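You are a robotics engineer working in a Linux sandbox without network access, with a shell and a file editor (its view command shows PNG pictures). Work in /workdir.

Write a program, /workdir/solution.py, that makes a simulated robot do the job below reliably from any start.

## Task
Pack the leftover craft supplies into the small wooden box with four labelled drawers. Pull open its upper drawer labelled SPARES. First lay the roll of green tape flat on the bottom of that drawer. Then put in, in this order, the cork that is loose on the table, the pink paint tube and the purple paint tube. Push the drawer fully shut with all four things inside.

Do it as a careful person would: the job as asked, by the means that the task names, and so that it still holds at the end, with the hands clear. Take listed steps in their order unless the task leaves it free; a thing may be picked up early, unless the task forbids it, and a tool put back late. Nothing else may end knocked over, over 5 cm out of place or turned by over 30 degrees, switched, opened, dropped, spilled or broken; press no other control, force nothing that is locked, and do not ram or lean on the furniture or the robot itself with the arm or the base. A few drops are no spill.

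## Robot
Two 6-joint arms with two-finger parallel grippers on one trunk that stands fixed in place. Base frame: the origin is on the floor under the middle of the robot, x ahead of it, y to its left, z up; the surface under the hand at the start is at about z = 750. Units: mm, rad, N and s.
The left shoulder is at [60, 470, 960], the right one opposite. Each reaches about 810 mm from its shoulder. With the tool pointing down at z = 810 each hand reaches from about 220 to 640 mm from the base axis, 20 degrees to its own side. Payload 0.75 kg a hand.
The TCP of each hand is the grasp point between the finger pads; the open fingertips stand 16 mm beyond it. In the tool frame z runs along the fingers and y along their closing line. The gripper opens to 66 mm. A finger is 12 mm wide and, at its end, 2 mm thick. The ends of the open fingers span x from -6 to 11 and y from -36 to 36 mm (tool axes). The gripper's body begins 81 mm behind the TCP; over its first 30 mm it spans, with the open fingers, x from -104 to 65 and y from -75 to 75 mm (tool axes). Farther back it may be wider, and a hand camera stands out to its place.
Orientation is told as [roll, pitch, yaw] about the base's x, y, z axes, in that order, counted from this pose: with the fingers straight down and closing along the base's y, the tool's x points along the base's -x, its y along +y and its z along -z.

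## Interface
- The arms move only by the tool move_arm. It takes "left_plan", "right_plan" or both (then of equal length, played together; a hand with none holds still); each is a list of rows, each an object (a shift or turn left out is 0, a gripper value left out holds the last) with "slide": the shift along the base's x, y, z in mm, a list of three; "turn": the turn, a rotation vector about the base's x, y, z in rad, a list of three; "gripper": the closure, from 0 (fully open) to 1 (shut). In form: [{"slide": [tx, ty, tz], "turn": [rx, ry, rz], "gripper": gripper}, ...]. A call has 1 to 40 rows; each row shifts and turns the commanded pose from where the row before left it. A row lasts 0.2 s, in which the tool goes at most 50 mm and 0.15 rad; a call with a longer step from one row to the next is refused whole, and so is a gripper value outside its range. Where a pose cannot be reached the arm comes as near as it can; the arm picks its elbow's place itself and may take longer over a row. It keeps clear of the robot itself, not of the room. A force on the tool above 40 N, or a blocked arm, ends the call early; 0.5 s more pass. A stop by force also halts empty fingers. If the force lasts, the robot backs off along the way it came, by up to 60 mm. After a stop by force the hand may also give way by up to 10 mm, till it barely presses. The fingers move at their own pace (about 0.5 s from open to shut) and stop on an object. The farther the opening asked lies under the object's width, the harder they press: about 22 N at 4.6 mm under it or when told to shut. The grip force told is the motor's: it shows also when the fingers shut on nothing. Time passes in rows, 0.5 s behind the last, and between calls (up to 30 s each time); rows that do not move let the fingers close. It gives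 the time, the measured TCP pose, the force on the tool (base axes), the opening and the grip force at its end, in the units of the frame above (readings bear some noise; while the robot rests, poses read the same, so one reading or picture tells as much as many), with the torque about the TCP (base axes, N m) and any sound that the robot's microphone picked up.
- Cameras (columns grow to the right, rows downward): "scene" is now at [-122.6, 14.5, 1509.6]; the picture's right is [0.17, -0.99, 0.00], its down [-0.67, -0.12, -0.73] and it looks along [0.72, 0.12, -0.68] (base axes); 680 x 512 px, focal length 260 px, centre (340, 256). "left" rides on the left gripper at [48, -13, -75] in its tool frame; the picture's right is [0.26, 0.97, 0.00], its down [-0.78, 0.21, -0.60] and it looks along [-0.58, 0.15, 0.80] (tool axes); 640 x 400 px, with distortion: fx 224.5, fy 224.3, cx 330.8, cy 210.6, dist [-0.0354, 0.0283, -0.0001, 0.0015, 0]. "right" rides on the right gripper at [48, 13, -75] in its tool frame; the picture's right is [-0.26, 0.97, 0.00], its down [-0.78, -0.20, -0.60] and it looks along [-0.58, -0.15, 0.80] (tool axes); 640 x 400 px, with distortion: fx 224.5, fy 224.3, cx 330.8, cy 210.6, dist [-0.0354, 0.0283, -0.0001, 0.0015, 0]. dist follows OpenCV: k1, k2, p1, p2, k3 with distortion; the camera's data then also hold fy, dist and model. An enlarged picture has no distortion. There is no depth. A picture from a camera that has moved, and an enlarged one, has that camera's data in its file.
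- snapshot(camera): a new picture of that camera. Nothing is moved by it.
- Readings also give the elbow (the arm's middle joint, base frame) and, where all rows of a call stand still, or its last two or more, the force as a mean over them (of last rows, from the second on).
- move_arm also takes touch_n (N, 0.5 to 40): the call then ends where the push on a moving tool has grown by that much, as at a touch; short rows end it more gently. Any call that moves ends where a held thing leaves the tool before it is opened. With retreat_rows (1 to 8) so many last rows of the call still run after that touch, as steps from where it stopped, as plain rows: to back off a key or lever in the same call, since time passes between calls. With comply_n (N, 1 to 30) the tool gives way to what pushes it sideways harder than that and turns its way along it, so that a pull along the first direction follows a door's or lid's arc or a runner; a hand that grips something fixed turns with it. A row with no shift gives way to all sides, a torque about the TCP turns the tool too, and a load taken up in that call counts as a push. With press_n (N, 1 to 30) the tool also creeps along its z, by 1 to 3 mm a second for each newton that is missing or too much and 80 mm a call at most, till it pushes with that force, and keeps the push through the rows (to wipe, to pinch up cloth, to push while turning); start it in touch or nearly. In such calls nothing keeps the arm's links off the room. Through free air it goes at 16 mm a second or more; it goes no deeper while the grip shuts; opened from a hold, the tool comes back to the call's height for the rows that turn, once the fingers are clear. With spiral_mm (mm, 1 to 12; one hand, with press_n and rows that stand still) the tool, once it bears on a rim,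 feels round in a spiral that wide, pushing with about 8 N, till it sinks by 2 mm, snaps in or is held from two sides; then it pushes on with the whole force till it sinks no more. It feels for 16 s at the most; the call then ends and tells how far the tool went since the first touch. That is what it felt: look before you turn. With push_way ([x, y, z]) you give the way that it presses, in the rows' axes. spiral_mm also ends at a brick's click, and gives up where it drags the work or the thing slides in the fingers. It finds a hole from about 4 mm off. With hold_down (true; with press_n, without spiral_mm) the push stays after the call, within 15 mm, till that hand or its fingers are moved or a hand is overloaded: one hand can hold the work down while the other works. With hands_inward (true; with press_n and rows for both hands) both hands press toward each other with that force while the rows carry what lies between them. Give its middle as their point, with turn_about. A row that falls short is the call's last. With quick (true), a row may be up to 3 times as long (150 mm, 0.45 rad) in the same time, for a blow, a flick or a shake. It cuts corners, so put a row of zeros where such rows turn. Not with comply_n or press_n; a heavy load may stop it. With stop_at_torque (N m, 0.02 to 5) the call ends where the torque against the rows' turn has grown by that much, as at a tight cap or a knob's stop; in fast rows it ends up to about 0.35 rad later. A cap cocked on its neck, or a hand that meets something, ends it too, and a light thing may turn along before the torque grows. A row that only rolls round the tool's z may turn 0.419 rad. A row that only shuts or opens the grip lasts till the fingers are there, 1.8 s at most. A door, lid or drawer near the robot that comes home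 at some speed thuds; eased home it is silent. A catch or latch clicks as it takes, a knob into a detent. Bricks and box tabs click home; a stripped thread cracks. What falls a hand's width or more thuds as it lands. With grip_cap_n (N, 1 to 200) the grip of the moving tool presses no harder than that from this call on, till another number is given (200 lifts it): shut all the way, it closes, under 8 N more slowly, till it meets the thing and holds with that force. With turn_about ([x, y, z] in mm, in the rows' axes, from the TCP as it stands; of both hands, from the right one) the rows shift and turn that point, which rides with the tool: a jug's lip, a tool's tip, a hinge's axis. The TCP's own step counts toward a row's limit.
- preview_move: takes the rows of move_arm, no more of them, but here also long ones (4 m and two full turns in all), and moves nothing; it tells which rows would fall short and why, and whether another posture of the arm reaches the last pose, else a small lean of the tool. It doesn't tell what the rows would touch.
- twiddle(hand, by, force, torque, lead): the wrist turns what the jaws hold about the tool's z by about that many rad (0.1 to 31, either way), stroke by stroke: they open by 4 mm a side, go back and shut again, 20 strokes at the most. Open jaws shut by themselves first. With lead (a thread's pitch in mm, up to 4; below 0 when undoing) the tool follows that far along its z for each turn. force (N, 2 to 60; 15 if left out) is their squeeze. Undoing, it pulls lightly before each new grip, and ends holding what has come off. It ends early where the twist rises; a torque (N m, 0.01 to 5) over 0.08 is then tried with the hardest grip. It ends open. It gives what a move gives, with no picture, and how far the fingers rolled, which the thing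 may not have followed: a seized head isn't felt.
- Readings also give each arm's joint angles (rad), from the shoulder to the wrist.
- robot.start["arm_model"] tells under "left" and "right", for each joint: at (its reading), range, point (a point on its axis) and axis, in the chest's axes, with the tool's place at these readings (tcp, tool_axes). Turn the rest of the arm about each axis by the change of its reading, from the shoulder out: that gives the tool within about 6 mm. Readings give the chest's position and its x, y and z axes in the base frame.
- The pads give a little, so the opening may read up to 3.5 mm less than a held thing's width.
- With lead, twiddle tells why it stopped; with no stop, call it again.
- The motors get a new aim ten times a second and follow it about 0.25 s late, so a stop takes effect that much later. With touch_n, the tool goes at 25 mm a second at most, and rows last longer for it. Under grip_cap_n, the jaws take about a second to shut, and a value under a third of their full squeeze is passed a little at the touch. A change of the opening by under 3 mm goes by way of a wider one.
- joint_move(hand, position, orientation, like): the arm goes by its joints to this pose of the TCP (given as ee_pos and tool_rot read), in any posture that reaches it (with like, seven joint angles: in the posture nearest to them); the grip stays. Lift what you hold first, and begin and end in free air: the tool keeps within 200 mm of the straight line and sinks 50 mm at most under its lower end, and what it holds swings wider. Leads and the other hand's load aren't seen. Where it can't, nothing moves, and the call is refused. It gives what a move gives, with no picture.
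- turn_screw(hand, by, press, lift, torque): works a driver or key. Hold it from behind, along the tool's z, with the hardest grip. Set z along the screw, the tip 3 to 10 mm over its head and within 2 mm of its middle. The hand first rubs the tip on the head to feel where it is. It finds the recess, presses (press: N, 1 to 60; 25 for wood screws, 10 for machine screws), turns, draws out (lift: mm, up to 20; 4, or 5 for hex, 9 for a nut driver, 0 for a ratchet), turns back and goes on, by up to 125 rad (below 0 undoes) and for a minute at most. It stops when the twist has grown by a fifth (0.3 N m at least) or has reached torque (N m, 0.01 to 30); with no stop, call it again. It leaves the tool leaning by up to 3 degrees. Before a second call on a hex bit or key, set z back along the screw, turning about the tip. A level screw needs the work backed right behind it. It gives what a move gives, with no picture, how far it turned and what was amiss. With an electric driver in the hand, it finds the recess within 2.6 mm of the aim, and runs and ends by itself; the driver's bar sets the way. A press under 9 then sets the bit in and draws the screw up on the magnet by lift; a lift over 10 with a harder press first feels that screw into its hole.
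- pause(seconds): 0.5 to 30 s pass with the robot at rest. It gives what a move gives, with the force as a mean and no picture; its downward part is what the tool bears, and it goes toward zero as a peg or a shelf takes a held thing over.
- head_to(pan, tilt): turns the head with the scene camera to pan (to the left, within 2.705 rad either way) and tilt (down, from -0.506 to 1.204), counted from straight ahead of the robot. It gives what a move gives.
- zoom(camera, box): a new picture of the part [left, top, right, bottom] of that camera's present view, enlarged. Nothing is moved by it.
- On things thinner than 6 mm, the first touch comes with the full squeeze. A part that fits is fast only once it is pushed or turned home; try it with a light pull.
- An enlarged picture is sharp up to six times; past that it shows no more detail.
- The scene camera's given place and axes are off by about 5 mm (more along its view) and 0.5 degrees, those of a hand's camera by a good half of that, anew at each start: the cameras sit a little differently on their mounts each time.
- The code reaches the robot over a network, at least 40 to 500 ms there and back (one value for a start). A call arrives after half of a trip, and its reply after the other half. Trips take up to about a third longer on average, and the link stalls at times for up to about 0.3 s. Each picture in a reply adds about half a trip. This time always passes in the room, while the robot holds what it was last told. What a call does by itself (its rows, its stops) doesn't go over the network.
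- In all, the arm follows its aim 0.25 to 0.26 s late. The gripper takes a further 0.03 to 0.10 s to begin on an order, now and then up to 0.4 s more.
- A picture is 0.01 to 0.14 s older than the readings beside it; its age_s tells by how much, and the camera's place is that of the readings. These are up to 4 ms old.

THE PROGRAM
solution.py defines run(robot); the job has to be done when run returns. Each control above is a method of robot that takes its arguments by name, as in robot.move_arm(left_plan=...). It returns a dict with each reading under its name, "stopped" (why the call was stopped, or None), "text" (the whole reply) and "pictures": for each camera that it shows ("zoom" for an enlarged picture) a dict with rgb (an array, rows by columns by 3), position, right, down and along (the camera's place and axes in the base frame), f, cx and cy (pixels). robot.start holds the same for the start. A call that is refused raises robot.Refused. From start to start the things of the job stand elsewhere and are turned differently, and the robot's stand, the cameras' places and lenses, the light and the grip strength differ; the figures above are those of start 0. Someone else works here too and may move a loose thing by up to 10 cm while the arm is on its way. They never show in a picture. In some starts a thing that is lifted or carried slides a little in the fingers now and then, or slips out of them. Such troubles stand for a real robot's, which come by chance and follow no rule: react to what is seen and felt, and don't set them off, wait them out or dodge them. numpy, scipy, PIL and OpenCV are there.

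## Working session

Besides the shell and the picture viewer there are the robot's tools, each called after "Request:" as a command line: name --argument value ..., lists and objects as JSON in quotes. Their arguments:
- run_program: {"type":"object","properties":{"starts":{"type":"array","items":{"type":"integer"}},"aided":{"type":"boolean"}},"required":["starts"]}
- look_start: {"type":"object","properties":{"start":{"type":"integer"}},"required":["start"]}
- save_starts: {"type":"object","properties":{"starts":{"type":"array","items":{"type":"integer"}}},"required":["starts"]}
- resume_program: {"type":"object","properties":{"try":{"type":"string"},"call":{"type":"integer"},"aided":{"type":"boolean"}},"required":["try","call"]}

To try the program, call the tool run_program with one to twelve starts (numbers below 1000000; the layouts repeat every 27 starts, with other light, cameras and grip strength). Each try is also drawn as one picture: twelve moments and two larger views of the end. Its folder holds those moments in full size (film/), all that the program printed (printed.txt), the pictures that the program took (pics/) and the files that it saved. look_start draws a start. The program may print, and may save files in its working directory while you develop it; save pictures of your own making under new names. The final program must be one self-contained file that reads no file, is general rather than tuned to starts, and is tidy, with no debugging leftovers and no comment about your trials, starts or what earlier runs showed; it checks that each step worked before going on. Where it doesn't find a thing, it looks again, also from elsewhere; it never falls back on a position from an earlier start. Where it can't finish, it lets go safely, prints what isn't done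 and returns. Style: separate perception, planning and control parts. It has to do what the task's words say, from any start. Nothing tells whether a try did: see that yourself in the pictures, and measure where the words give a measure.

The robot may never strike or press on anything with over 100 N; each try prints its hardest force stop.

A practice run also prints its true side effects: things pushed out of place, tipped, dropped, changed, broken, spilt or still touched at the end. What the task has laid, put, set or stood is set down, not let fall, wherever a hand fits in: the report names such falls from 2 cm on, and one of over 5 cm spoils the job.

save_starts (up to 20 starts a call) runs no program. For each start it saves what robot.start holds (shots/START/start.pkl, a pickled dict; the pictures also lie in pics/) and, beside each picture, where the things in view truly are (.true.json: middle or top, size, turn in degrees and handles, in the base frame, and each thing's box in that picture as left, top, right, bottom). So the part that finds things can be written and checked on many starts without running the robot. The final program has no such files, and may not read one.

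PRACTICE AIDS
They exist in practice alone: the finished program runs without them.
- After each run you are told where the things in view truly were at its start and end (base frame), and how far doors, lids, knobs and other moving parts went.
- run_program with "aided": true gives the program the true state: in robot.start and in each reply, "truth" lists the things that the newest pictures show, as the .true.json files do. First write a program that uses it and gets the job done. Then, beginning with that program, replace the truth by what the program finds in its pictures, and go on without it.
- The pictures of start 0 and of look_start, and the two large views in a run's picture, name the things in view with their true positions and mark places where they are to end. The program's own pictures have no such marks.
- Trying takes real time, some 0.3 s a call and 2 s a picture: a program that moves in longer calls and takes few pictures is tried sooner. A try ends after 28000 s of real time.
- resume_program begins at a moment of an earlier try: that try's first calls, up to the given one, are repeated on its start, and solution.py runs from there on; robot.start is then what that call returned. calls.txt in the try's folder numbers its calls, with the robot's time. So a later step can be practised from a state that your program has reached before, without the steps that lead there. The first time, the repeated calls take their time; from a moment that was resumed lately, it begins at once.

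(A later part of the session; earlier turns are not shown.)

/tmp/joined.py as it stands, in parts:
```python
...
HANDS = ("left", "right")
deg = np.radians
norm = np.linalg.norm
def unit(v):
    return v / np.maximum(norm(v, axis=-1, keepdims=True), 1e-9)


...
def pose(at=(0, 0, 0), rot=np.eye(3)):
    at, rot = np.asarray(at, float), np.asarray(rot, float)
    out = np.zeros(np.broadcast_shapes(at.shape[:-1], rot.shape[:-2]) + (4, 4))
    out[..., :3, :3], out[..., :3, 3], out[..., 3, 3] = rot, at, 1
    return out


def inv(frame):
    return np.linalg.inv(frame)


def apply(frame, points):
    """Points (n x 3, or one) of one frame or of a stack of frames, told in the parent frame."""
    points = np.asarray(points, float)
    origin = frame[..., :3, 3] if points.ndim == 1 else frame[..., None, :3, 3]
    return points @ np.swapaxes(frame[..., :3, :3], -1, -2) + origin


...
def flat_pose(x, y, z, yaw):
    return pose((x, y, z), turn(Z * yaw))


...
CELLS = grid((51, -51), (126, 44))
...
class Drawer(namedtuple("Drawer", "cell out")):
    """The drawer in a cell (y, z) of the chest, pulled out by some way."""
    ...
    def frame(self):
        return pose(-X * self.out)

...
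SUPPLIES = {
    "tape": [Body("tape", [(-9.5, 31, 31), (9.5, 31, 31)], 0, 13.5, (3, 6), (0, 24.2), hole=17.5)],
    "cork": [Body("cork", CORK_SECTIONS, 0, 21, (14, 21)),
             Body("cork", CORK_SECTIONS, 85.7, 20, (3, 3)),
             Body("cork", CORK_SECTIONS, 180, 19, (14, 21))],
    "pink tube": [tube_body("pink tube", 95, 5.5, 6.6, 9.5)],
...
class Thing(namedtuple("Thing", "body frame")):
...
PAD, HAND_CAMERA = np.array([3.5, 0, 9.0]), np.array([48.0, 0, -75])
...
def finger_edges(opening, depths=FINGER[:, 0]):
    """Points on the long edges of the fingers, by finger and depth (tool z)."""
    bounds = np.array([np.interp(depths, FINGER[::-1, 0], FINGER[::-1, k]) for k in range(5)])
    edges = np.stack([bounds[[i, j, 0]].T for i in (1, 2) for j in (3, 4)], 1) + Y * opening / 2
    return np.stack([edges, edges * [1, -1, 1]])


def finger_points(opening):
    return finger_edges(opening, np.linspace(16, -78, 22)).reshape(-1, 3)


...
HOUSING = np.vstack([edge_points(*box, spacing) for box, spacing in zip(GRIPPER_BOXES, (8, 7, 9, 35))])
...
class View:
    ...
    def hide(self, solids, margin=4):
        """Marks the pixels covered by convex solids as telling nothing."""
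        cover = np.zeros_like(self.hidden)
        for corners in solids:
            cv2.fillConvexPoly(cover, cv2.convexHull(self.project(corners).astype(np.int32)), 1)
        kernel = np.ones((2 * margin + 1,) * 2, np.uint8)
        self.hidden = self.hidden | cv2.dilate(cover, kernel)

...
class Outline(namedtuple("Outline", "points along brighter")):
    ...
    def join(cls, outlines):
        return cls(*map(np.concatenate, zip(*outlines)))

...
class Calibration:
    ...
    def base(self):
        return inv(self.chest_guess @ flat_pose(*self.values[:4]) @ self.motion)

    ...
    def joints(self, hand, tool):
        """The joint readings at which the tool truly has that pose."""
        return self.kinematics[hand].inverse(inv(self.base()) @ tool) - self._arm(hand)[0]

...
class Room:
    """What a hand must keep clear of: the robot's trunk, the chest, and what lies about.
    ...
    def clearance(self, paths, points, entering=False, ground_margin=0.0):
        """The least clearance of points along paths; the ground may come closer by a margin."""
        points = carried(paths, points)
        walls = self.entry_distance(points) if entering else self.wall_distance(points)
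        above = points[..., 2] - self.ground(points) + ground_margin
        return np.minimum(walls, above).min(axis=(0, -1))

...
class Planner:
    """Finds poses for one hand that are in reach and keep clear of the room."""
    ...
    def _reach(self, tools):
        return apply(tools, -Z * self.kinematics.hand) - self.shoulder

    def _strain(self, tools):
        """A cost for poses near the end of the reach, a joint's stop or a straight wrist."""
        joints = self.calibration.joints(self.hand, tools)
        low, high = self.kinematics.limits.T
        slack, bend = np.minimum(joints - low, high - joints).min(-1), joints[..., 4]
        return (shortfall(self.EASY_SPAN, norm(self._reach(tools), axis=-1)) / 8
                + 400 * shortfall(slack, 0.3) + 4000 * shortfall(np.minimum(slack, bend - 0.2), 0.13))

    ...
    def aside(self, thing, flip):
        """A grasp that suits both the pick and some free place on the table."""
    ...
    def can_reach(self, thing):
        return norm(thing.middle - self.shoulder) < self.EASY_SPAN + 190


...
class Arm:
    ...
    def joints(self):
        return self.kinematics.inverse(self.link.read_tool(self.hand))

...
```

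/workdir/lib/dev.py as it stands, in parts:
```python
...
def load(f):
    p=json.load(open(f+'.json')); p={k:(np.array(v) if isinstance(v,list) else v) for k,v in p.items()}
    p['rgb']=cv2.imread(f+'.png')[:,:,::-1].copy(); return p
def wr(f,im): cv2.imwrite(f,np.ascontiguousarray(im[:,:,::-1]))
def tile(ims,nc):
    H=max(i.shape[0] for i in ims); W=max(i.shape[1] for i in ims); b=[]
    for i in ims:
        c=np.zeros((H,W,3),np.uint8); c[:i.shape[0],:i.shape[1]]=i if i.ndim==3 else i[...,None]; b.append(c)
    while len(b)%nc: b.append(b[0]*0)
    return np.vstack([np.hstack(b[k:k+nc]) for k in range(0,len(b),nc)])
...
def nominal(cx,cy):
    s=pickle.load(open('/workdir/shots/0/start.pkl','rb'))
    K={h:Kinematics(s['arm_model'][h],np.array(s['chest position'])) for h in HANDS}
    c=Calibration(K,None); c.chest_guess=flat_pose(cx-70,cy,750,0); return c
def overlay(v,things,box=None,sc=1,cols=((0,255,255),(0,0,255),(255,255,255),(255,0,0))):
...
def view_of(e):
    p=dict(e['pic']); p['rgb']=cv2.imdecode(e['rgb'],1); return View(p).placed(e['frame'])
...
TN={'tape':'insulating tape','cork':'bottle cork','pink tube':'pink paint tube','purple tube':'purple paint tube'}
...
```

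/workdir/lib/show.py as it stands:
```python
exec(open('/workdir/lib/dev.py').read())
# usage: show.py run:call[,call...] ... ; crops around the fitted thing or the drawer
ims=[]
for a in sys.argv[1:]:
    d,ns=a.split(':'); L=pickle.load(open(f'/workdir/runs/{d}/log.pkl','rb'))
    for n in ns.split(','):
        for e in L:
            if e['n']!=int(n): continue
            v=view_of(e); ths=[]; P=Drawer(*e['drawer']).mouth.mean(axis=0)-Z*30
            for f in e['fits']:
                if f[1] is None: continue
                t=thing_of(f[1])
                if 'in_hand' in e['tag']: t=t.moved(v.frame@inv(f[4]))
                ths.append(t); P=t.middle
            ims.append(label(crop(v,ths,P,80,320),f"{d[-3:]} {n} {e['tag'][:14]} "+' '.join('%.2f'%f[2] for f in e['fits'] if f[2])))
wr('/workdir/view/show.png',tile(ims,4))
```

```bash
cd /workdir; cat /tmp/fp.txt | awk '{print}' | grep "\[" ; for s in 114 123 125 122; do echo "== $s"; n=$(grep "FAULT drop" runs/020_start$s/trace.txt | tail -1 | cut -d' ' -f1); awk -v a=$n '$1>=a' runs/020_start$s/trace.txt | grep -E "search |PLAN|INDRAWER|FAULT" | grep -v "None$" | sed -E "s/array\(//g; s/\]\)/]/g; s/'//g; s/ +/ /g" | grep -v "search purple" | cut -c1-110 | head -24; awk -v a=$n '$1>=a' runs/020_start$s/trace.txt | grep "PLAN"; done
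```

```text
018_start104 z0.14 z0.11 z0.37[-335.  -27.] z0.08
019_start112 z0.17 z0.06 z0.38[-327.  226.] z0.17 l0.62[-70.  39.] l0.40[-120.  385.]
019_start114 z0.05 z0.06 z0.12 z0.03 l0.55[-85.  11.] l0.24 l0.28
019_start118 z0.23 z0.14 z0.25 z0.40[-345.    4.]
== 114
192 FAULT drop pink tube at [ -87.5 -196.4 89.1]
201 search pink tube ([ -43.1, -145.4, 5. ], 0, 0.75 1.00)
225 search pink tube ([ -42.7, -145.7, 5. ], 0, 0.75 1.00)
201 PLAN pink tube None
== 123
120 FAULT drop cork at [-51.9 7.5 218.8]
129 search pink tube ([ -49.6, -200.4, 5. ], 0, 0.71 1.00)
129 search cork ([-51.6, 36.8, 9.5], 1, 0.71 1.00)
129 search cork ([-51.3, 36.9, 9.5], 1, 0.62 1.00)
152 search pink tube ([ -49.4, -200.3, 5. ], 0, 0.72 1.00)
152 search cork ([-52.3, 36.5, 9.5], 1, 0.79 1.00)
152 search cork ([-51.7, 37. , 9.5], 1, 0.80 1.00)
129 PLAN cork None
== 125
146 FAULT drop pink tube at [ -85.1 -101.5 231.2]
155 search pink tube ([ 69.6, -199.4, 5. ], 0, 0.74 1.00)
178 search pink tube ([ 69.5, -199.5, 5. ], 0, 0.74 1.00)
155 PLAN pink tube None
== 122
121 FAULT drop cork at [-70.1 -11.8 222.7]
130 search pink tube ([ -50.2, -199.1, 5. ], 0, 0.74 1.00)
130 search cork ([-41.1, 338.2, 9.5], 1, 0.29 1.00)
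130 search cork ([ 82.8, -427.5, 16. ], 2, 0.35 1.00)
135 INDRAWER cork (0.40 0.67, [-15.5, -21. , 151.4], top 170, tilt 48)
140 INDRAWER cork (0.36 0.64, [-26. , -21.5, 165.7], top 185, tilt 38)
143 search cork ([-104.5, 386.4, 9.5], 1, 0.32 0.99)
145 search cork ([ 27.6, 401.5, 9.5], 1, 0.18 1.00)
147 search cork ([-321.2, 277.2, 9.5], 1, 0.35 0.98)
149 search cork ([-66.4, 399.9, 9.5], 1, 0.10 0.86)
153 search cork ([-44.1, -99.4, 9.5], 1, 0.24 1.00)
155 search cork ([ 76. , -416.3, 16. ], 0, 0.34 0.98)
157 search cork ([-329.6, -535.6, 9.5], 1, 0.38 1.00)
159 search cork ([ 18.3, -582.9, 9.5], 1, 0.51 0.91)
184 search pink tube ([ -51.1, -198.5, 5. ], 0, 0.74 1.00)
184 search cork ([-39.6, 339.2, 9.5], 1, 0.28 1.00)
184 search cork ([ 80.9, -427.5, 16. ], 2, 0.34 1.00)
187 search cork ([-110.2, 387.5, 9.5], 1, 0.38 0.97)
189 search cork ([-210. , 548.8, 9.5], 1, 0.23 1.00)
191 search cork ([-321. , 257.6, 9.5], 1, 0.30 0.97)
193 search cork ([ 73., 538., 16.], 2, 0.16 0.83)
197 search cork ([ -46.8, -105.2, 9.5], 1, 0.21 0.93)
199 search cork ([ 74.2, -416.8, 16. ], 0, 0.29 0.98)
201 search cork ([-315.5, -10.7, 9.5], 1, 0.34 0.98)
160 PLAN cork None
```

```bash
cd /workdir; echo == 112; grep -n "held back" runs/020_start112/trace.txt | head -1; n=$(grep "held back" runs/020_start112/trace.txt | head -1 | cut -d' ' -f1); awk -v a=$n '$1>=a-22 && $1<=a+8' runs/020_start112/trace.txt | cut -c1-150; echo == 121;  n=$(grep "no longer" runs/020_start121/trace.txt | head -1 | cut -d' ' -f1); awk -v a=$n '$1>=a-4 && $1<=a+1' runs/020_start121/trace.txt | cut -c1-170; echo == 120;  n=$(grep "no longer" runs/020_start120/trace.txt | head -1 | cut -d' ' -f1); awk -v a=$n '$1>=a-4 && $1<=a+1' runs/020_start120/trace.txt | cut -c1-170
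```

```text
== 112
322:269 RETREAT the hand is held back
248   search purple tube None
248   search purple tube (array([ -74.8, -294.4,    5.9]), 0, '0.72 1.00')
248   search pink tube (array([-109.4, -112.7,    5. ]), 0, '0.75 0.98')
248   search pink tube (array([-109.2, -112.9,    5. ]), 0, '0.76 1.00')
248 loose {'purple tube': array([ -74.8, -294.4,    5.9]), 'pink tube': array([-109.2, -112.9,    5. ])}
248 PLAN pink tube ('left', '43.9', 'aside', 'lean 53', 'steep 0.16')
249 travel<travel l 33 [-165.2  -57.3   50.4] err [-12.5   2.7  -2.3] 2.3 F [-8.1, 7.8, 6.0] w 65.6 el 1.96 
250 take<take opening 66.0 -> 65.6 tcp [-177.5  -54.9   47.8]
251   fit look_at<take pink tube moved [-1.6  3.5  0. ] [ 0.   0.  -0.1] 0.41 1.00
252 take<take opening 33.9 -> 33.7 tcp [-177.2  -55.7   48.3]
253 take<take l 3 [-153.7  -66.7   36.6] err [-8.5  2.2 -1.6] 1.4 F [-8.4, 9.4, 7.7] w 33.7 el 1.88 
254 take<take l 1 [-153.7  -66.7   36.6] err [-4.3  1.2 -2. ] 0.9 F [-9.2, 8.6, 8.4] w 33.7 el 1.87 
255 take<take l 1 [-153.7  -66.7   36.6] err [-2.7  1.1 -2. ] 0.6 F [-7.9, 9.0, 8.9] w 33.7 el 1.87 
256   fit look_at<take pink tube moved [ 0.5 -0.7  0. ] [ 0.   0.  -0.2] 0.33 0.99
257 take<take l 3 [-142.9  -77.4   25.8] err [-2.5  0.8 -0.7] 0.1 F [-10.0, 9.4, 6.5] w 33.7 el 1.79 
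258 take<take l 4 [-135.   -85.4   17.3] err [-2.  -0.6  0.9] 0.1 F [-10.5, 10.6, 6.3] w 33.7 el 1.73 
260 take<take opening 0 -> 11.8 tcp [-137.9  -87.3   18.2]
261 take<take l 4 [-146.3  -74.    44.4] err [ 0.  -1.2  0.8] 0.3 F [8.6, -10.0, -11.7] w 11.8 el 1.81 
261 FAULT slide [ 7.6  0.  -6.9] 15.890497107788327
263 travel<travel l 77 [-239.6  -23.1   66.1] err [ 5.5 -2.2  3.7] 1.3 F [-9.2, 4.8, 7.9] w 11.6 el 2.00 
264   fit look_in_hand<carry_to pink tube moved [-0.1 -0.9  2. ] [-2.4 -4.5 -2.5] 0.10 0.62
264   fit look_in_hand<carry_to pink tube moved [-19.9  -0.8 -11.9] [ -2.5 -15.8  -2.1] 0.23 0.30
265 set_down<pack l 4 [-239.6  -23.1   34.1] err [4.3 0.2 0.1] 1.3 F [-9.2, 5.7, 9.0] w 11.6 el 1.98 
266 set_down<pack l 4 [-239.6  -23.1   22.1] err [ 6.7 -1.  11.2] 1.3 F [-13.6, 15.1, 26.4] w 11.6 el 1.96 
267 set_down<pack l 4 [-239.6  -23.1   22.1] err [ 7.6 -1.5 11.6] 1.7 F [0.0, 7.4, 22.7] w 11.6 el 1.96 
269 retreat l 5 [-239.6  -23.1   66.1] err [ 3.6 -2.   2.3] 0.9 F [10.1, -6.2, -11.3] w 11.6 el 2.01 
269 RETREAT the hand is held back
270 travel<travel l 7 [-239.6  -23.1   66.1] err [ 1.4 -1.9  0.4] 0.5 F [-9.0, 5.9, 7.0] w 11.6 el 2.00 
271   fit look_in_hand<carry_to pink tube moved [-0.2  0.2  1.3] [-2.8 -4.6 -2.7] 0.10 0.60
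271   fit look_in_hand<carry_to pink tube moved [-19.8  -0.9 -12.4] [ -2.5 -16.   -1.9] 0.23 0.30
272 set_down l 4 [-239.6  -23.1   34.1] err [ 1.6 -1.2 -0.7] 0.1 F [-9.3, 4.8, 7.8] w 11.6 el 1.97 
273 set_down l 3 [-239.6  -23.1   22.1] err [ 4.  -1.3 11.1] 1.5 F [-13.9, 13.2, 28.5] w 11.6 el 1.97 
274 set_down l 3 [-239.6  -23.1   22.1] err [ 5.2 -1.8 11.4] 1.8 F [-5.5, 9.9, 23.0] w 11.6 el 1.96 
276 retreat l 5 [-239.6  -23.1   66.1] err [ 2.3 -0.2  2.2] 0.5 F [10.1, -4.2, -11.8] w 11.6 el 2.01 
276 RETREAT the hand is held back
277 travel<travel l 7 [-239.6  -23.1   66.1] err [ 2.1 -0.3 -0.2] 0.2 F [-8.8, 6.8, 7.9] w 11.5 el 2.01 
== 121
193   search purple tube None
193   search purple tube (array([-115.9, -291. ,    5.9]), 0, '0.75 1.00')
193 loose {'purple tube': array([-115.9, -291. ,    5.9])}
193 PLAN purple tube ('right', '7.7', '', 'lean 27', 'steep 0.58')
194 travel<travel r 22 [ -94.7 -242.1   68.2] err [-0.8 -0.6  4.1] 0.9 F [3.0, 1.3, 5.0] w 0.0 el 1.09 
195 take<take opening 66.0 -> 65.9 tcp [ -96.2 -242.7   70.5]
196   fit look_at<take purple tube moved [-3.7 -0.9  0. ] [ 0.   0.  -3.5] 0.00 0.00
196 RETREAT the purple tube is no longer where it was
197 travel<travel r 22 [-219.5 -572.4  330.7] err [ 4.9 -2.4  3.2] 0.5 F [11.2, -1.5, 7.2] w 65.9 el 1.83 
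== 120
75   search tape (array([-46.1, 232. ,   9.5]), 0, '0.71 1.00')
75   search tape None
75   search purple tube None
75   search purple tube (array([ -79.3, -291.4,    5.9]), 0, '0.73 1.00')
75   search pink tube None
75   search pink tube (array([ -50., -200.,    5.]), 0, '0.72 1.00')
75   search cork (array([-170.2,  239.8,   16. ]), 0, '0.67 0.99')
75   search cork (array([ 110.6, -453.7,    9.5]), 1, '0.23 1.00')
75 loose {'tape': array([-46.1, 232. ,   9.5]), 'purple tube': array([ -79.3, -291.4,    5.9]), 'pink tube': array([ -50., -200.,    5.]), 'cork': array([-170.2,  239.8, 
75 PLAN tape ('left', '14.3', '', 'lean 21', 'steep 0.65')
76 travel<travel l 15 [-76.4 240.6  75.1] err [-0.9 -3.5  3.1] 0.8 F [1.9, -1.8, 6.2] w 66.1 el 1.77 
77 take<take opening 66.0 -> 66.1 tcp [-77.6 237.   77.1]
78   fit look_at<take tape moved [-6.9  0.4  0. ] [0. 0. 0.] 0.46 1.00
78 RETREAT the tape is no longer where it was
79 travel<travel l 15 [-214.   519.   330.6] err [4.4 2.4 4.3] 0.4 F [11.6, 1.1, 4.6] w 66.1 el 1.82 
```

```bash
cd /workdir; cat > lib/movers.py <<'E'
exec(open('lib/dev.py').read())
import re
for d in sorted(glob.glob('runs/0[12]*_*')):
    try: L=pickle.load(open(d+'/log.pkl','rb')); T=open(d+'/trace.txt').read()
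    except Exception: continue
    seen={}; out=[]; gripped={}
    for m in re.finditer(r'^(\d+) PLAN (tape|cork|pink tube|purple tube)',T,re.M): gripped.setdefault(m[2],int(m[1]))
    takes=[int(m[1]) for m in re.finditer(r'^(\d+) take\S* opening 0 ',T,re.M)]
    for e in L:
        if not isinstance(e,dict) or not e.get('truth'): continue
        D={t['name']:t for t in e['truth']}
        for n,tn in TN.items():
            first=min([k for k in takes if k>gripped.get(n,9999)],default=9999)
            if tn in D and e['n']<first:
                c=np.array(D[tn]['centre'],float); y=D[tn].get('turn_deg',D[tn].get('turn',D[tn].get('yaw')))
                if n in seen and norm(c-seen[n][0])>8: out.append('%s@%d(plan %s) %s %s -> %s %s'%(n,e['n'],gripped.get(n),seen[n][0][:2],seen[n][1],c[:2],y))
                seen[n]=(c,y)
    if any(isinstance(e,dict) and e.get('truth') for e in L): print(d[5:],'; '.join(out))
print(D[list(D)[0]])
E
python lib/movers.py | awk 'NF>1{print; next}{n++} END{print n" without"}'; python lib/show.py 020_start121:196 020_start120:78 020_start122:159
```

```text
013_start8 cork@8(plan 80) [414. 161.] 160.0 -> [520. 121.] -90.0; cork@33(plan 80) [520. 121.] -90.0 -> [414. 161.] 160.0
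015_start10 cork@8(plan 78) [495.  52.] 125.0 -> [620. 121.] -90.0; cork@33(plan 78) [620. 121.] -90.0 -> [495.  52.] 125.0; cork@81(plan 78) [495.  52.] 125.0 -> [486.   1.] 113.0
015_start12 cork@8(plan 79) [361. 238.] -3.0 -> [570.  71.] -90.0; cork@33(plan 79) [570.  71.] -90.0 -> [361. 238.] -3.0
015_start23 cork@8(plan 86) [396. 234.] 126.0 -> [620. 171.] -90.0; cork@33(plan 86) [620. 171.] -90.0 -> [396. 234.] 126.0; tape@52(plan 49) [317. 260.] 172.0 -> [354. 186.] 175.0
015_start8 cork@8(plan 77) [414. 161.] 160.0 -> [520. 121.] -90.0; cork@33(plan 77) [520. 121.] -90.0 -> [414. 161.] 160.0
016_start10 cork@9(plan 83) [495.  52.] 125.0 -> [620. 121.] -90.0; cork@21(plan 83) [620. 121.] -90.0 -> [495.  52.] 125.0; cork@23(plan 83) [495.  52.] 125.0 -> [620. 121.] -90.0; cork@35(plan 83) [620. 121.] -90.0 -> [495.  52.] 125.0; cork@40(plan 83) [495.  52.] 125.0 -> [620. 121.] -90.0; cork@50(plan 83) [620. 121.] -90.0 -> [495.  52.] 125.0; cork@67(plan 83) [495.  52.] 125.0 -> [620. 121.] -90.0; cork@80(plan 83) [620. 121.] -90.0 -> [495.  52.] 125.0
016_start12 cork@9(plan 84) [361. 238.] -3.0 -> [570.  71.] -90.0; cork@21(plan 84) [570.  71.] -90.0 -> [361. 238.] -3.0; cork@23(plan 84) [361. 238.] -3.0 -> [570.  71.] -90.0; cork@35(plan 84) [570.  71.] -90.0 -> [361. 238.] -3.0; cork@68(plan 84) [361. 238.] -3.0 -> [569.  70.] -90.0; cork@81(plan 84) [569.  70.] -90.0 -> [361. 238.] -3.0
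016_start23 cork@9(plan 84) [396. 234.] 126.0 -> [620. 171.] -90.0; cork@21(plan 84) [620. 171.] -90.0 -> [396. 234.] 126.0; cork@23(plan 84) [396. 234.] 126.0 -> [620. 171.] -90.0; cork@35(plan 84) [620. 171.] -90.0 -> [396. 234.] 126.0; cork@68(plan 84) [396. 234.] 126.0 -> [620. 171.] -90.0; cork@81(plan 84) [620. 171.] -90.0 -> [396. 234.] 126.0
016_start8 cork@9(plan 81) [414. 161.] 160.0 -> [520. 121.] -90.0; cork@21(plan 81) [520. 121.] -90.0 -> [414. 161.] 160.0; cork@23(plan 81) [414. 161.] 160.0 -> [520. 121.] -90.0; cork@35(plan 81) [520. 121.] -90.0 -> [414. 161.] 160.0; cork@65(plan 81) [414. 161.] 160.0 -> [520. 120.] -90.0; cork@78(plan 81) [520. 120.] -90.0 -> [414. 161.] 160.0
018_start100 cork@9(plan 83) [418. 349.] 27.0 -> [570. 171.] -90.0; cork@21(plan 83) [570. 171.] -90.0 -> [418. 349.] 27.0; cork@23(plan 83) [418. 349.] 27.0 -> [570. 171.] -90.0; cork@35(plan 83) [570. 171.] -90.0 -> [418. 349.] 27.0; cork@67(plan 83) [418. 349.] 27.0 -> [570. 171.] -90.0; cork@80(plan 83) [570. 171.] -90.0 -> [418. 349.] 27.0
018_start101 cork@9(plan 83) [438. 240.] -25.0 -> [570. 121.] -90.0; cork@21(plan 83) [570. 121.] -90.0 -> [438. 240.] -25.0; cork@23(plan 83) [438. 240.] -25.0 -> [570. 121.] -90.0; cork@35(plan 83) [570. 121.] -90.0 -> [438. 240.] -25.0; cork@40(plan 83) [438. 240.] -25.0 -> [570. 121.] -90.0; cork@51(plan 83) [570. 121.] -90.0 -> [438. 240.] -25.0; cork@67(plan 83) [438. 240.] -25.0 -> [570. 121.] -90.0; cork@80(plan 83) [570. 121.] -90.0 -> [438. 240.] -25.0
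018_start102 cork@9(plan 84) [438. 374.] 125.0 -> [570. 171.] -90.0; cork@21(plan 84) [570. 171.] -90.0 -> [438. 374.] 125.0; cork@23(plan 84) [438. 374.] 125.0 -> [570. 171.] -90.0; cork@35(plan 84) [570. 171.] -90.0 -> [438. 374.] 125.0; cork@68(plan 84) [438. 374.] 125.0 -> [569. 169.] -89.0; cork@81(plan 84) [569. 169.] -89.0 -> [438. 374.] 125.0
018_start103 cork@9(plan 83) [320. 121.] 86.0 -> [570. 121.] -90.0; cork@21(plan 83) [570. 121.] -90.0 -> [320. 121.] 86.0; cork@23(plan 83) [320. 121.] 86.0 -> [570. 121.] -90.0; cork@35(plan 83) [570. 121.] -90.0 -> [320. 121.] 86.0; cork@67(plan 83) [320. 121.] 86.0 -> [570. 121.] -90.0; cork@80(plan 83) [570. 121.] -90.0 -> [320. 121.] 86.0
018_start104 cork@9(plan 83) [396. 234.] 126.0 -> [620. 171.] -90.0; cork@21(plan 83) [620. 171.] -90.0 -> [396. 234.] 126.0; cork@23(plan 83) [396. 234.] 126.0 -> [620. 171.] -90.0; cork@35(plan 83) [620. 171.] -90.0 -> [396. 234.] 126.0; cork@56(plan 83) [396. 234.] 126.0 -> [447. 178.] 129.0; cork@68(plan 83) [447. 178.] 129.0 -> [620. 170.] -90.0; cork@80(plan 83) [620. 170.] -90.0 -> [447. 178.] 129.0
018_start105 cork@9(plan 84) [466. 138.] -8.0 -> [570. 121.] -90.0; cork@21(plan 84) [570. 121.] -90.0 -> [466. 138.] -8.0; cork@23(plan 84) [466. 138.] -8.0 -> [570. 121.] -90.0; cork@35(plan 84) [570. 121.] -90.0 -> [466. 138.] -8.0; cork@68(plan 84) [466. 138.] -8.0 -> [570. 121.] -90.0; cork@81(plan 84) [570. 121.] -90.0 -> [466. 138.] -8.0
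018_start106 cork@9(plan 84) [383. 163.] -172.0 -> [570. 121.] -90.0; cork@21(plan 84) [570. 121.] -90.0 -> [383. 163.] -172.0; cork@23(plan 84) [383. 163.] -172.0 -> [570. 121.] -90.0; cork@35(plan 84) [570. 121.] -90.0 -> [383. 163.] -172.0; cork@68(plan 84) [383. 163.] -172.0 -> [570. 121.] -90.0; cork@81(plan 84) [570. 121.] -90.0 -> [383. 163.] -172.0
018_start107 cork@9(plan 82) [482. 129.] 38.0 -> [570.  71.] -90.0; cork@21(plan 82) [570.  71.] -90.0 -> [482. 129.] 38.0; cork@23(plan 82) [482. 129.] 38.0 -> [570.  71.] -90.0; cork@35(plan 82) [570.  71.] -90.0 -> [482. 129.] 38.0; cork@66(plan 82) [482. 129.] 38.0 -> [570.  71.] -90.0; cork@79(plan 82) [570.  71.] -90.0 -> [482. 129.] 38.0
018_start108 cork@9(plan 84) [388. 124.] -141.0 -> [570. 171.] -90.0; cork@21(plan 84) [570. 171.] -90.0 -> [388. 124.] -141.0; cork@23(plan 84) [388. 124.] -141.0 -> [570. 171.] -90.0; cork@35(plan 84) [570. 171.] -90.0 -> [388. 124.] -141.0; cork@68(plan 84) [388. 124.] -141.0 -> [570. 170.] -90.0; cork@81(plan 84) [570. 170.] -90.0 -> [388. 124.] -141.0
018_start109 cork@9(plan 84) [429. 239.] -152.0 -> [570. 121.] -90.0; cork@21(plan 84) [570. 121.] -90.0 -> [429. 239.] -152.0; cork@23(plan 84) [429. 239.] -152.0 -> [570. 121.] -90.0; cork@35(plan 84) [570. 121.] -90.0 -> [429. 239.] -152.0; cork@68(plan 84) [429. 239.] -152.0 -> [570. 121.] -90.0; cork@81(plan 84) [570. 121.] -90.0 -> [429. 239.] -152.0
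018_start110 cork@9(plan 85) [496. 244.] -123.0 -> [620. 121.] -90.0; cork@21(plan 85) [620. 121.] -90.0 -> [496. 244.] -123.0; cork@23(plan 85) [496. 244.] -123.0 -> [620. 121.] -90.0; cork@35(plan 85) [620. 121.] -90.0 -> [496. 244.] -123.0; cork@69(plan 85) [496. 244.] -123.0 -> [620. 121.] -90.0; cork@82(plan 85) [620. 121.] -90.0 -> [496. 244.] -123.0
018_start116 cork@9(plan 84) [414. 161.] 160.0 -> [520. 121.] -90.0; cork@21(plan 84) [520. 121.] -90.0 -> [414. 161.] 160.0; cork@23(plan 84) [414. 161.] 160.0 -> [520. 121.] -90.0; cork@35(plan 84) [520. 121.] -90.0 -> [414. 161.] 160.0; cork@68(plan 84) [414. 161.] 160.0 -> [521. 121.] -90.0; cork@81(plan 84) [521. 121.] -90.0 -> [414. 161.] 160.0
019_start111 cork@9(plan 88) [480. 144.] -5.0 -> [620. 121.] -90.0; cork@21(plan 88) [620. 121.] -90.0 -> [480. 144.] -5.0; cork@23(plan 88) [480. 144.] -5.0 -> [620. 121.] -90.0; cork@35(plan 88) [620. 121.] -90.0 -> [480. 144.] -5.0; cork@72(plan 88) [480. 144.] -5.0 -> [620. 121.] -90.0; cork@84(plan 88) [620. 121.] -90.0 -> [480. 144.] -5.0
019_start112 cork@9(plan 109) [515. 139.] -130.0 -> [620. 171.] -90.0; cork@21(plan 109) [620. 171.] -90.0 -> [515. 139.] -130.0; cork@23(plan 109) [515. 139.] -130.0 -> [620. 171.] -90.0; cork@35(plan 109) [620. 171.] -90.0 -> [515. 139.] -130.0; tape@58(plan 38) [308. 203.] -8.0 -> [322. 151.] -10.0; cork@77(plan 109) [515. 139.] -130.0 -> [620. 171.] -90.0; cork@90(plan 109) [620. 171.] -90.0 -> [515. 139.] -130.0; cork@102(plan 109) [515. 139.] -130.0 -> [620. 171.] -90.0; cork@104(plan 109) [620. 171.] -90.0 -> [515. 139.] -130.0; cork@107(plan 109) [515. 139.] -130.0 -> [620. 171.] -90.0
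019_start113 cork@9(plan 106) [438. 162.] 61.0 -> [570.  71.] -90.0; cork@21(plan 106) [570.  71.] -90.0 -> [438. 162.] 61.0; cork@23(plan 106) [438. 162.] 61.0 -> [570.  71.] -90.0; cork@35(plan 106) [570.  71.] -90.0 -> [438. 162.] 61.0; cork@89(plan 106) [438. 162.] 61.0 -> [570.  71.] -90.0; cork@102(plan 106) [570.  71.] -90.0 -> [438. 162.] 61.0
019_start114 cork@9(plan 84) [468. 160.] 126.0 -> [620. 121.] -90.0; cork@21(plan 84) [620. 121.] -90.0 -> [468. 160.] 126.0; cork@23(plan 84) [468. 160.] 126.0 -> [620. 121.] -90.0; cork@35(plan 84) [620. 121.] -90.0 -> [468. 160.] 126.0
019_start115 cork@9(plan 87) [435. 253.] -12.0 -> [570. 121.] -90.0; cork@21(plan 87) [570. 121.] -90.0 -> [435. 253.] -12.0; cork@23(plan 87) [435. 253.] -12.0 -> [570. 121.] -90.0; cork@35(plan 87) [570. 121.] -90.0 -> [435. 253.] -12.0; cork@70(plan 87) [435. 253.] -12.0 -> [570. 121.] -90.0; cork@83(plan 87) [570. 121.] -90.0 -> [435. 253.] -12.0
019_start117 cork@9(plan 88) [457. 219.] -84.0 -> [570.  71.] -90.0; cork@21(plan 88) [570.  71.] -90.0 -> [457. 219.] -84.0; cork@23(plan 88) [457. 219.] -84.0 -> [570.  71.] -90.0; cork@35(plan 88) [570.  71.] -90.0 -> [457. 219.] -84.0; cork@72(plan 88) [457. 219.] -84.0 -> [570.  71.] -90.0; cork@84(plan 88) [570.  71.] -90.0 -> [457. 219.] -84.0
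019_start118 cork@9(plan 85) [495.  52.] 125.0 -> [620. 121.] -90.0; cork@21(plan 85) [620. 121.] -90.0 -> [495.  52.] 125.0; cork@23(plan 85) [495.  52.] 125.0 -> [620. 121.] -90.0; cork@35(plan 85) [620. 121.] -90.0 -> [495.  52.] 125.0; cork@68(plan 85) [495.  52.] 125.0 -> [620. 121.] -90.0; cork@81(plan 85) [620. 121.] -90.0 -> [495.  52.] 125.0
019_start119 cork@9(plan 87) [350. 190.] -65.0 -> [570. 121.] -90.0; cork@21(plan 87) [570. 121.] -90.0 -> [350. 190.] -65.0; cork@23(plan 87) [350. 190.] -65.0 -> [570. 121.] -90.0; cork@35(plan 87) [570. 121.] -90.0 -> [350. 190.] -65.0; cork@70(plan 87) [350. 190.] -65.0 -> [569. 120.] -90.0; cork@83(plan 87) [569. 120.] -90.0 -> [350. 190.] -65.0
020_start112 cork@9(plan 101) [515. 139.] -130.0 -> [620. 171.] -90.0; cork@21(plan 101) [620. 171.] -90.0 -> [515. 139.] -130.0; cork@23(plan 101) [515. 139.] -130.0 -> [620. 171.] -90.0; cork@35(plan 101) [620. 171.] -90.0 -> [515. 139.] -130.0; cork@39(plan 101) [515. 139.] -130.0 -> [620. 171.] -90.0; cork@50(plan 101) [620. 171.] -90.0 -> [515. 139.] -130.0; cork@69(plan 101) [515. 139.] -130.0 -> [620. 171.] -90.0; cork@82(plan 101) [620. 171.] -90.0 -> [515. 139.] -130.0; cork@94(plan 101) [515. 139.] -130.0 -> [620. 171.] -90.0; cork@96(plan 101) [620. 171.] -90.0 -> [515. 139.] -130.0; cork@99(plan 101) [515. 139.] -130.0 -> [620. 171.] -90.0
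020_start114 cork@9(plan 83) [468. 160.] 126.0 -> [620. 121.] -90.0; cork@21(plan 83) [620. 121.] -90.0 -> [468. 160.] 126.0; cork@23(plan 83) [468. 160.] 126.0 -> [620. 121.] -90.0; cork@35(plan 83) [620. 121.] -90.0 -> [468. 160.] 126.0; cork@39(plan 83) [468. 160.] 126.0 -> [620. 121.] -90.0; cork@49(plan 83) [620. 121.] -90.0 -> [468. 160.] 126.0
020_start120 cork@9(plan 142) [361. 238.] -3.0 -> [570.  71.] -90.0; cork@21(plan 142) [570.  71.] -90.0 -> [361. 238.] -3.0; cork@23(plan 142) [361. 238.] -3.0 -> [570.  71.] -90.0; cork@35(plan 142) [570.  71.] -90.0 -> [361. 238.] -3.0; cork@39(plan 142) [361. 238.] -3.0 -> [570.  71.] -90.0; cork@48(plan 142) [570.  71.] -90.0 -> [361. 238.] -3.0; cork@125(plan 142) [361. 238.] -3.0 -> [570.  71.] -90.0; cork@138(plan 142) [570.  71.] -90.0 -> [361. 238.] -3.0
020_start121 cork@9(plan 84) [411. 269.] -74.0 -> [570. 121.] -90.0; cork@21(plan 84) [570. 121.] -90.0 -> [411. 269.] -74.0; cork@23(plan 84) [411. 269.] -74.0 -> [570. 121.] -90.0; cork@35(plan 84) [570. 121.] -90.0 -> [411. 269.] -74.0; cork@39(plan 84) [411. 269.] -74.0 -> [570. 121.] -90.0; cork@49(plan 84) [570. 121.] -90.0 -> [411. 269.] -74.0; cork@66(plan 84) [411. 269.] -74.0 -> [570. 121.] -90.0; cork@80(plan 84) [570. 121.] -90.0 -> [411. 269.] -74.0
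020_start122 cork@9(plan 108) [387. 130.] 62.0 -> [520. 171.] -90.0; cork@21(plan 108) [520. 171.] -90.0 -> [387. 130.] 62.0; cork@23(plan 108) [387. 130.] 62.0 -> [520. 171.] -90.0; cork@35(plan 108) [520. 171.] -90.0 -> [387. 130.] 62.0; cork@39(plan 108) [387. 130.] 62.0 -> [520. 171.] -90.0; cork@49(plan 108) [520. 171.] -90.0 -> [387. 130.] 62.0; cork@91(plan 108) [387. 130.] 62.0 -> [519. 170.] -90.0; cork@104(plan 108) [519. 170.] -90.0 -> [387. 130.] 62.0; cork@111(plan 108) [387. 130.] 62.0 -> [519. 170.] -90.0; cork@115(plan 108) [519. 170.] -90.0 -> [387. 130.] 62.0
020_start123 cork@9(plan 106) [490. 179.] -50.0 -> [570. 121.] -90.0; cork@21(plan 106) [570. 121.] -90.0 -> [490. 179.] -50.0; cork@23(plan 106) [490. 179.] -50.0 -> [570. 121.] -90.0; cork@35(plan 106) [570. 121.] -90.0 -> [490. 179.] -50.0; cork@39(plan 106) [490. 179.] -50.0 -> [570. 121.] -90.0; cork@50(plan 106) [570. 121.] -90.0 -> [490. 179.] -50.0; cork@89(plan 106) [490. 179.] -50.0 -> [570. 121.] -90.0; cork@102(plan 106) [570. 121.] -90.0 -> [490. 179.] -50.0
020_start124 cork@9(plan 106) [382. 310.] 102.0 -> [570. 121.] -90.0; cork@21(plan 106) [570. 121.] -90.0 -> [382. 310.] 102.0; cork@23(plan 106) [382. 310.] 102.0 -> [570. 121.] -90.0; cork@35(plan 106) [570. 121.] -90.0 -> [382. 310.] 102.0; cork@39(plan 106) [382. 310.] 102.0 -> [570. 121.] -90.0; cork@49(plan 106) [570. 121.] -90.0 -> [382. 310.] 102.0; cork@90(plan 106) [382. 310.] 102.0 -> [570. 120.] -90.0; cork@102(plan 106) [570. 120.] -90.0 -> [382. 310.] 102.0
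020_start125 cork@9(plan 100) [460.  95.] 68.0 -> [570. 121.] -90.0; cork@21(plan 100) [570. 121.] -90.0 -> [460.  95.] 68.0; cork@23(plan 100) [460.  95.] 68.0 -> [570. 121.] -90.0; cork@35(plan 100) [570. 121.] -90.0 -> [460.  95.] 68.0; cork@39(plan 100) [460.  95.] 68.0 -> [570. 121.] -90.0; cork@49(plan 100) [570. 121.] -90.0 -> [460.  95.] 68.0; cork@67(plan 100) [460.  95.] 68.0 -> [569. 120.] -90.0; cork@81(plan 100) [569. 120.] -90.0 -> [460.  95.] 68.0; cork@93(plan 100) [460.  95.] 68.0 -> [569. 120.] -90.0; cork@95(plan 100) [569. 120.] -90.0 -> [460.  95.] 68.0; cork@98(plan 100) [460.  95.] 68.0 -> [569. 120.] -90.0
{'name': 'spares drawer', 'centre': [580.0, -1.0, 867.0], 'handles': [[500.0, -2.0, 866.0]], 'moves': 'slides', 'axis': [-1.0, 0.0, 0.0], 'now': 13.6, 'shut_open': [0.0, 95.0]}
1 without
```

View /workdir/view/show.png

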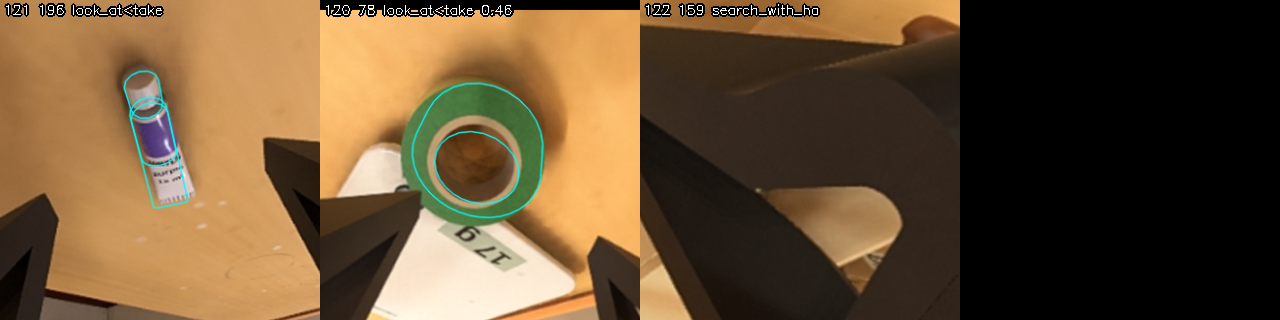

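```bash
cd /workdir; cat > lib/why.py <<'E'
exec(open('lib/dev.py').read())
for cx,cy,n,k,x,y,yaw in ((600,50,'cork',1,-52,37,-81),(650,50,'pink tube',0,-43,-145,129),(600,50,'pink tube',0,70,-199,-45)):
    cal=nominal(cx,cy); b=SUPPLIES[n][k]; th=Thing(b,flat_pose(x,y,b.height,deg(yaw)))
    room=Room(cal.base(),Drawer(CELLS[2],14.),[],[],np.zeros((0,3)))
    for h in HANDS:
        P=Planner(h,cal,room)
        if not P.can_reach(th): continue
        for flip in (0,1):
            p=P.aside(th,flip); T=(p.thing.frame@inv(p.grasp))[None]; path=T@pose(np.outer([0,.4,1],-Z*55))[:,None]
            print(n,h,flip,'cost %.0f lean %.0f steep %.2f'%(p.cost,np.degrees(np.arccos(-p.grasp[2,2])),unit(HAND_CAMERA-PAD)@p.grasp[:3,2]),'clear',room.clearance(path,HOUSING).round(),room.clearance(path,finger_points(b.gape),False,7).round(),'strain',P._strain(path[::2]).ravel().round(),'span %.0f'%norm(P._reach(T)),'q',cal.joints(h,T)[0,3:].round(2))
E
OMP_NUM_THREADS=1 python lib/why.py
```

```text
cork left 0 cost 428 lean 58 steep 0.07 clear [-6.] [-6.] strain [0. 0.] span 452 q [-1.71  0.75  2.37]
cork left 1 cost 870 lean 47 steep 0.95 clear [-12.] [-6.] strain [0. 0.] span 460 q [-1.37  0.61 -1.12]
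cork right 0 cost 4709 lean 11 steep 0.96 clear [-33.] [-7.] strain [1461. 1186.] span 667 q [0.14 1.45 2.29]
cork right 1 cost 4444 lean 14 steep 0.75 clear [-32.] [-8.] strain [1415. 1105.] span 665 q [ 0.18  1.42 -0.86]
pink tube right 0 cost 616 lean 18 steep 0.70 clear [5.] [8.] strain [607. 471.] span 615 q [ 0.3   1.62 -1.72]
pink tube right 1 cost 559 lean 9 steep 0.95 clear [6.] [8.] strain [554. 401.] span 611 q [0.16 1.6  1.45]
pink tube right 0 cost 670 lean 9 steep 0.80 clear [6.] [8.] strain [667. 493.] span 622 q [-0.15  1.55  1.36]
pink tube right 1 cost 792 lean 2 steep 0.90 clear [5.] [8.] strain [778. 628.] span 631 q [-0.03  1.57 -1.84]
```

```bash
cd /workdir; cat > /tmp/v.py <<'E'
exec(open('lib/dev.py').read())
L=pickle.load(open('runs/020_start122/log.pkl','rb')); ims=[]
for n in (159,147):
    e=[e for e in L if e['n']==n][0]; v=view_of(e); h=e['cam']
    v.hide(apply(e['tools'][h],finger_edges(e['open'][h])[:,:4]).reshape(2,-1,3),3)
    ims.append(overlay(v,[Thing(SUPPLIES['cork'][1],pose((18,-583,9.5) if n==159 else (-321,277,9.5)))]))
wr('view/a.png',tile(ims,2))
E
python /tmp/v.py
```

```text
(no output)
```

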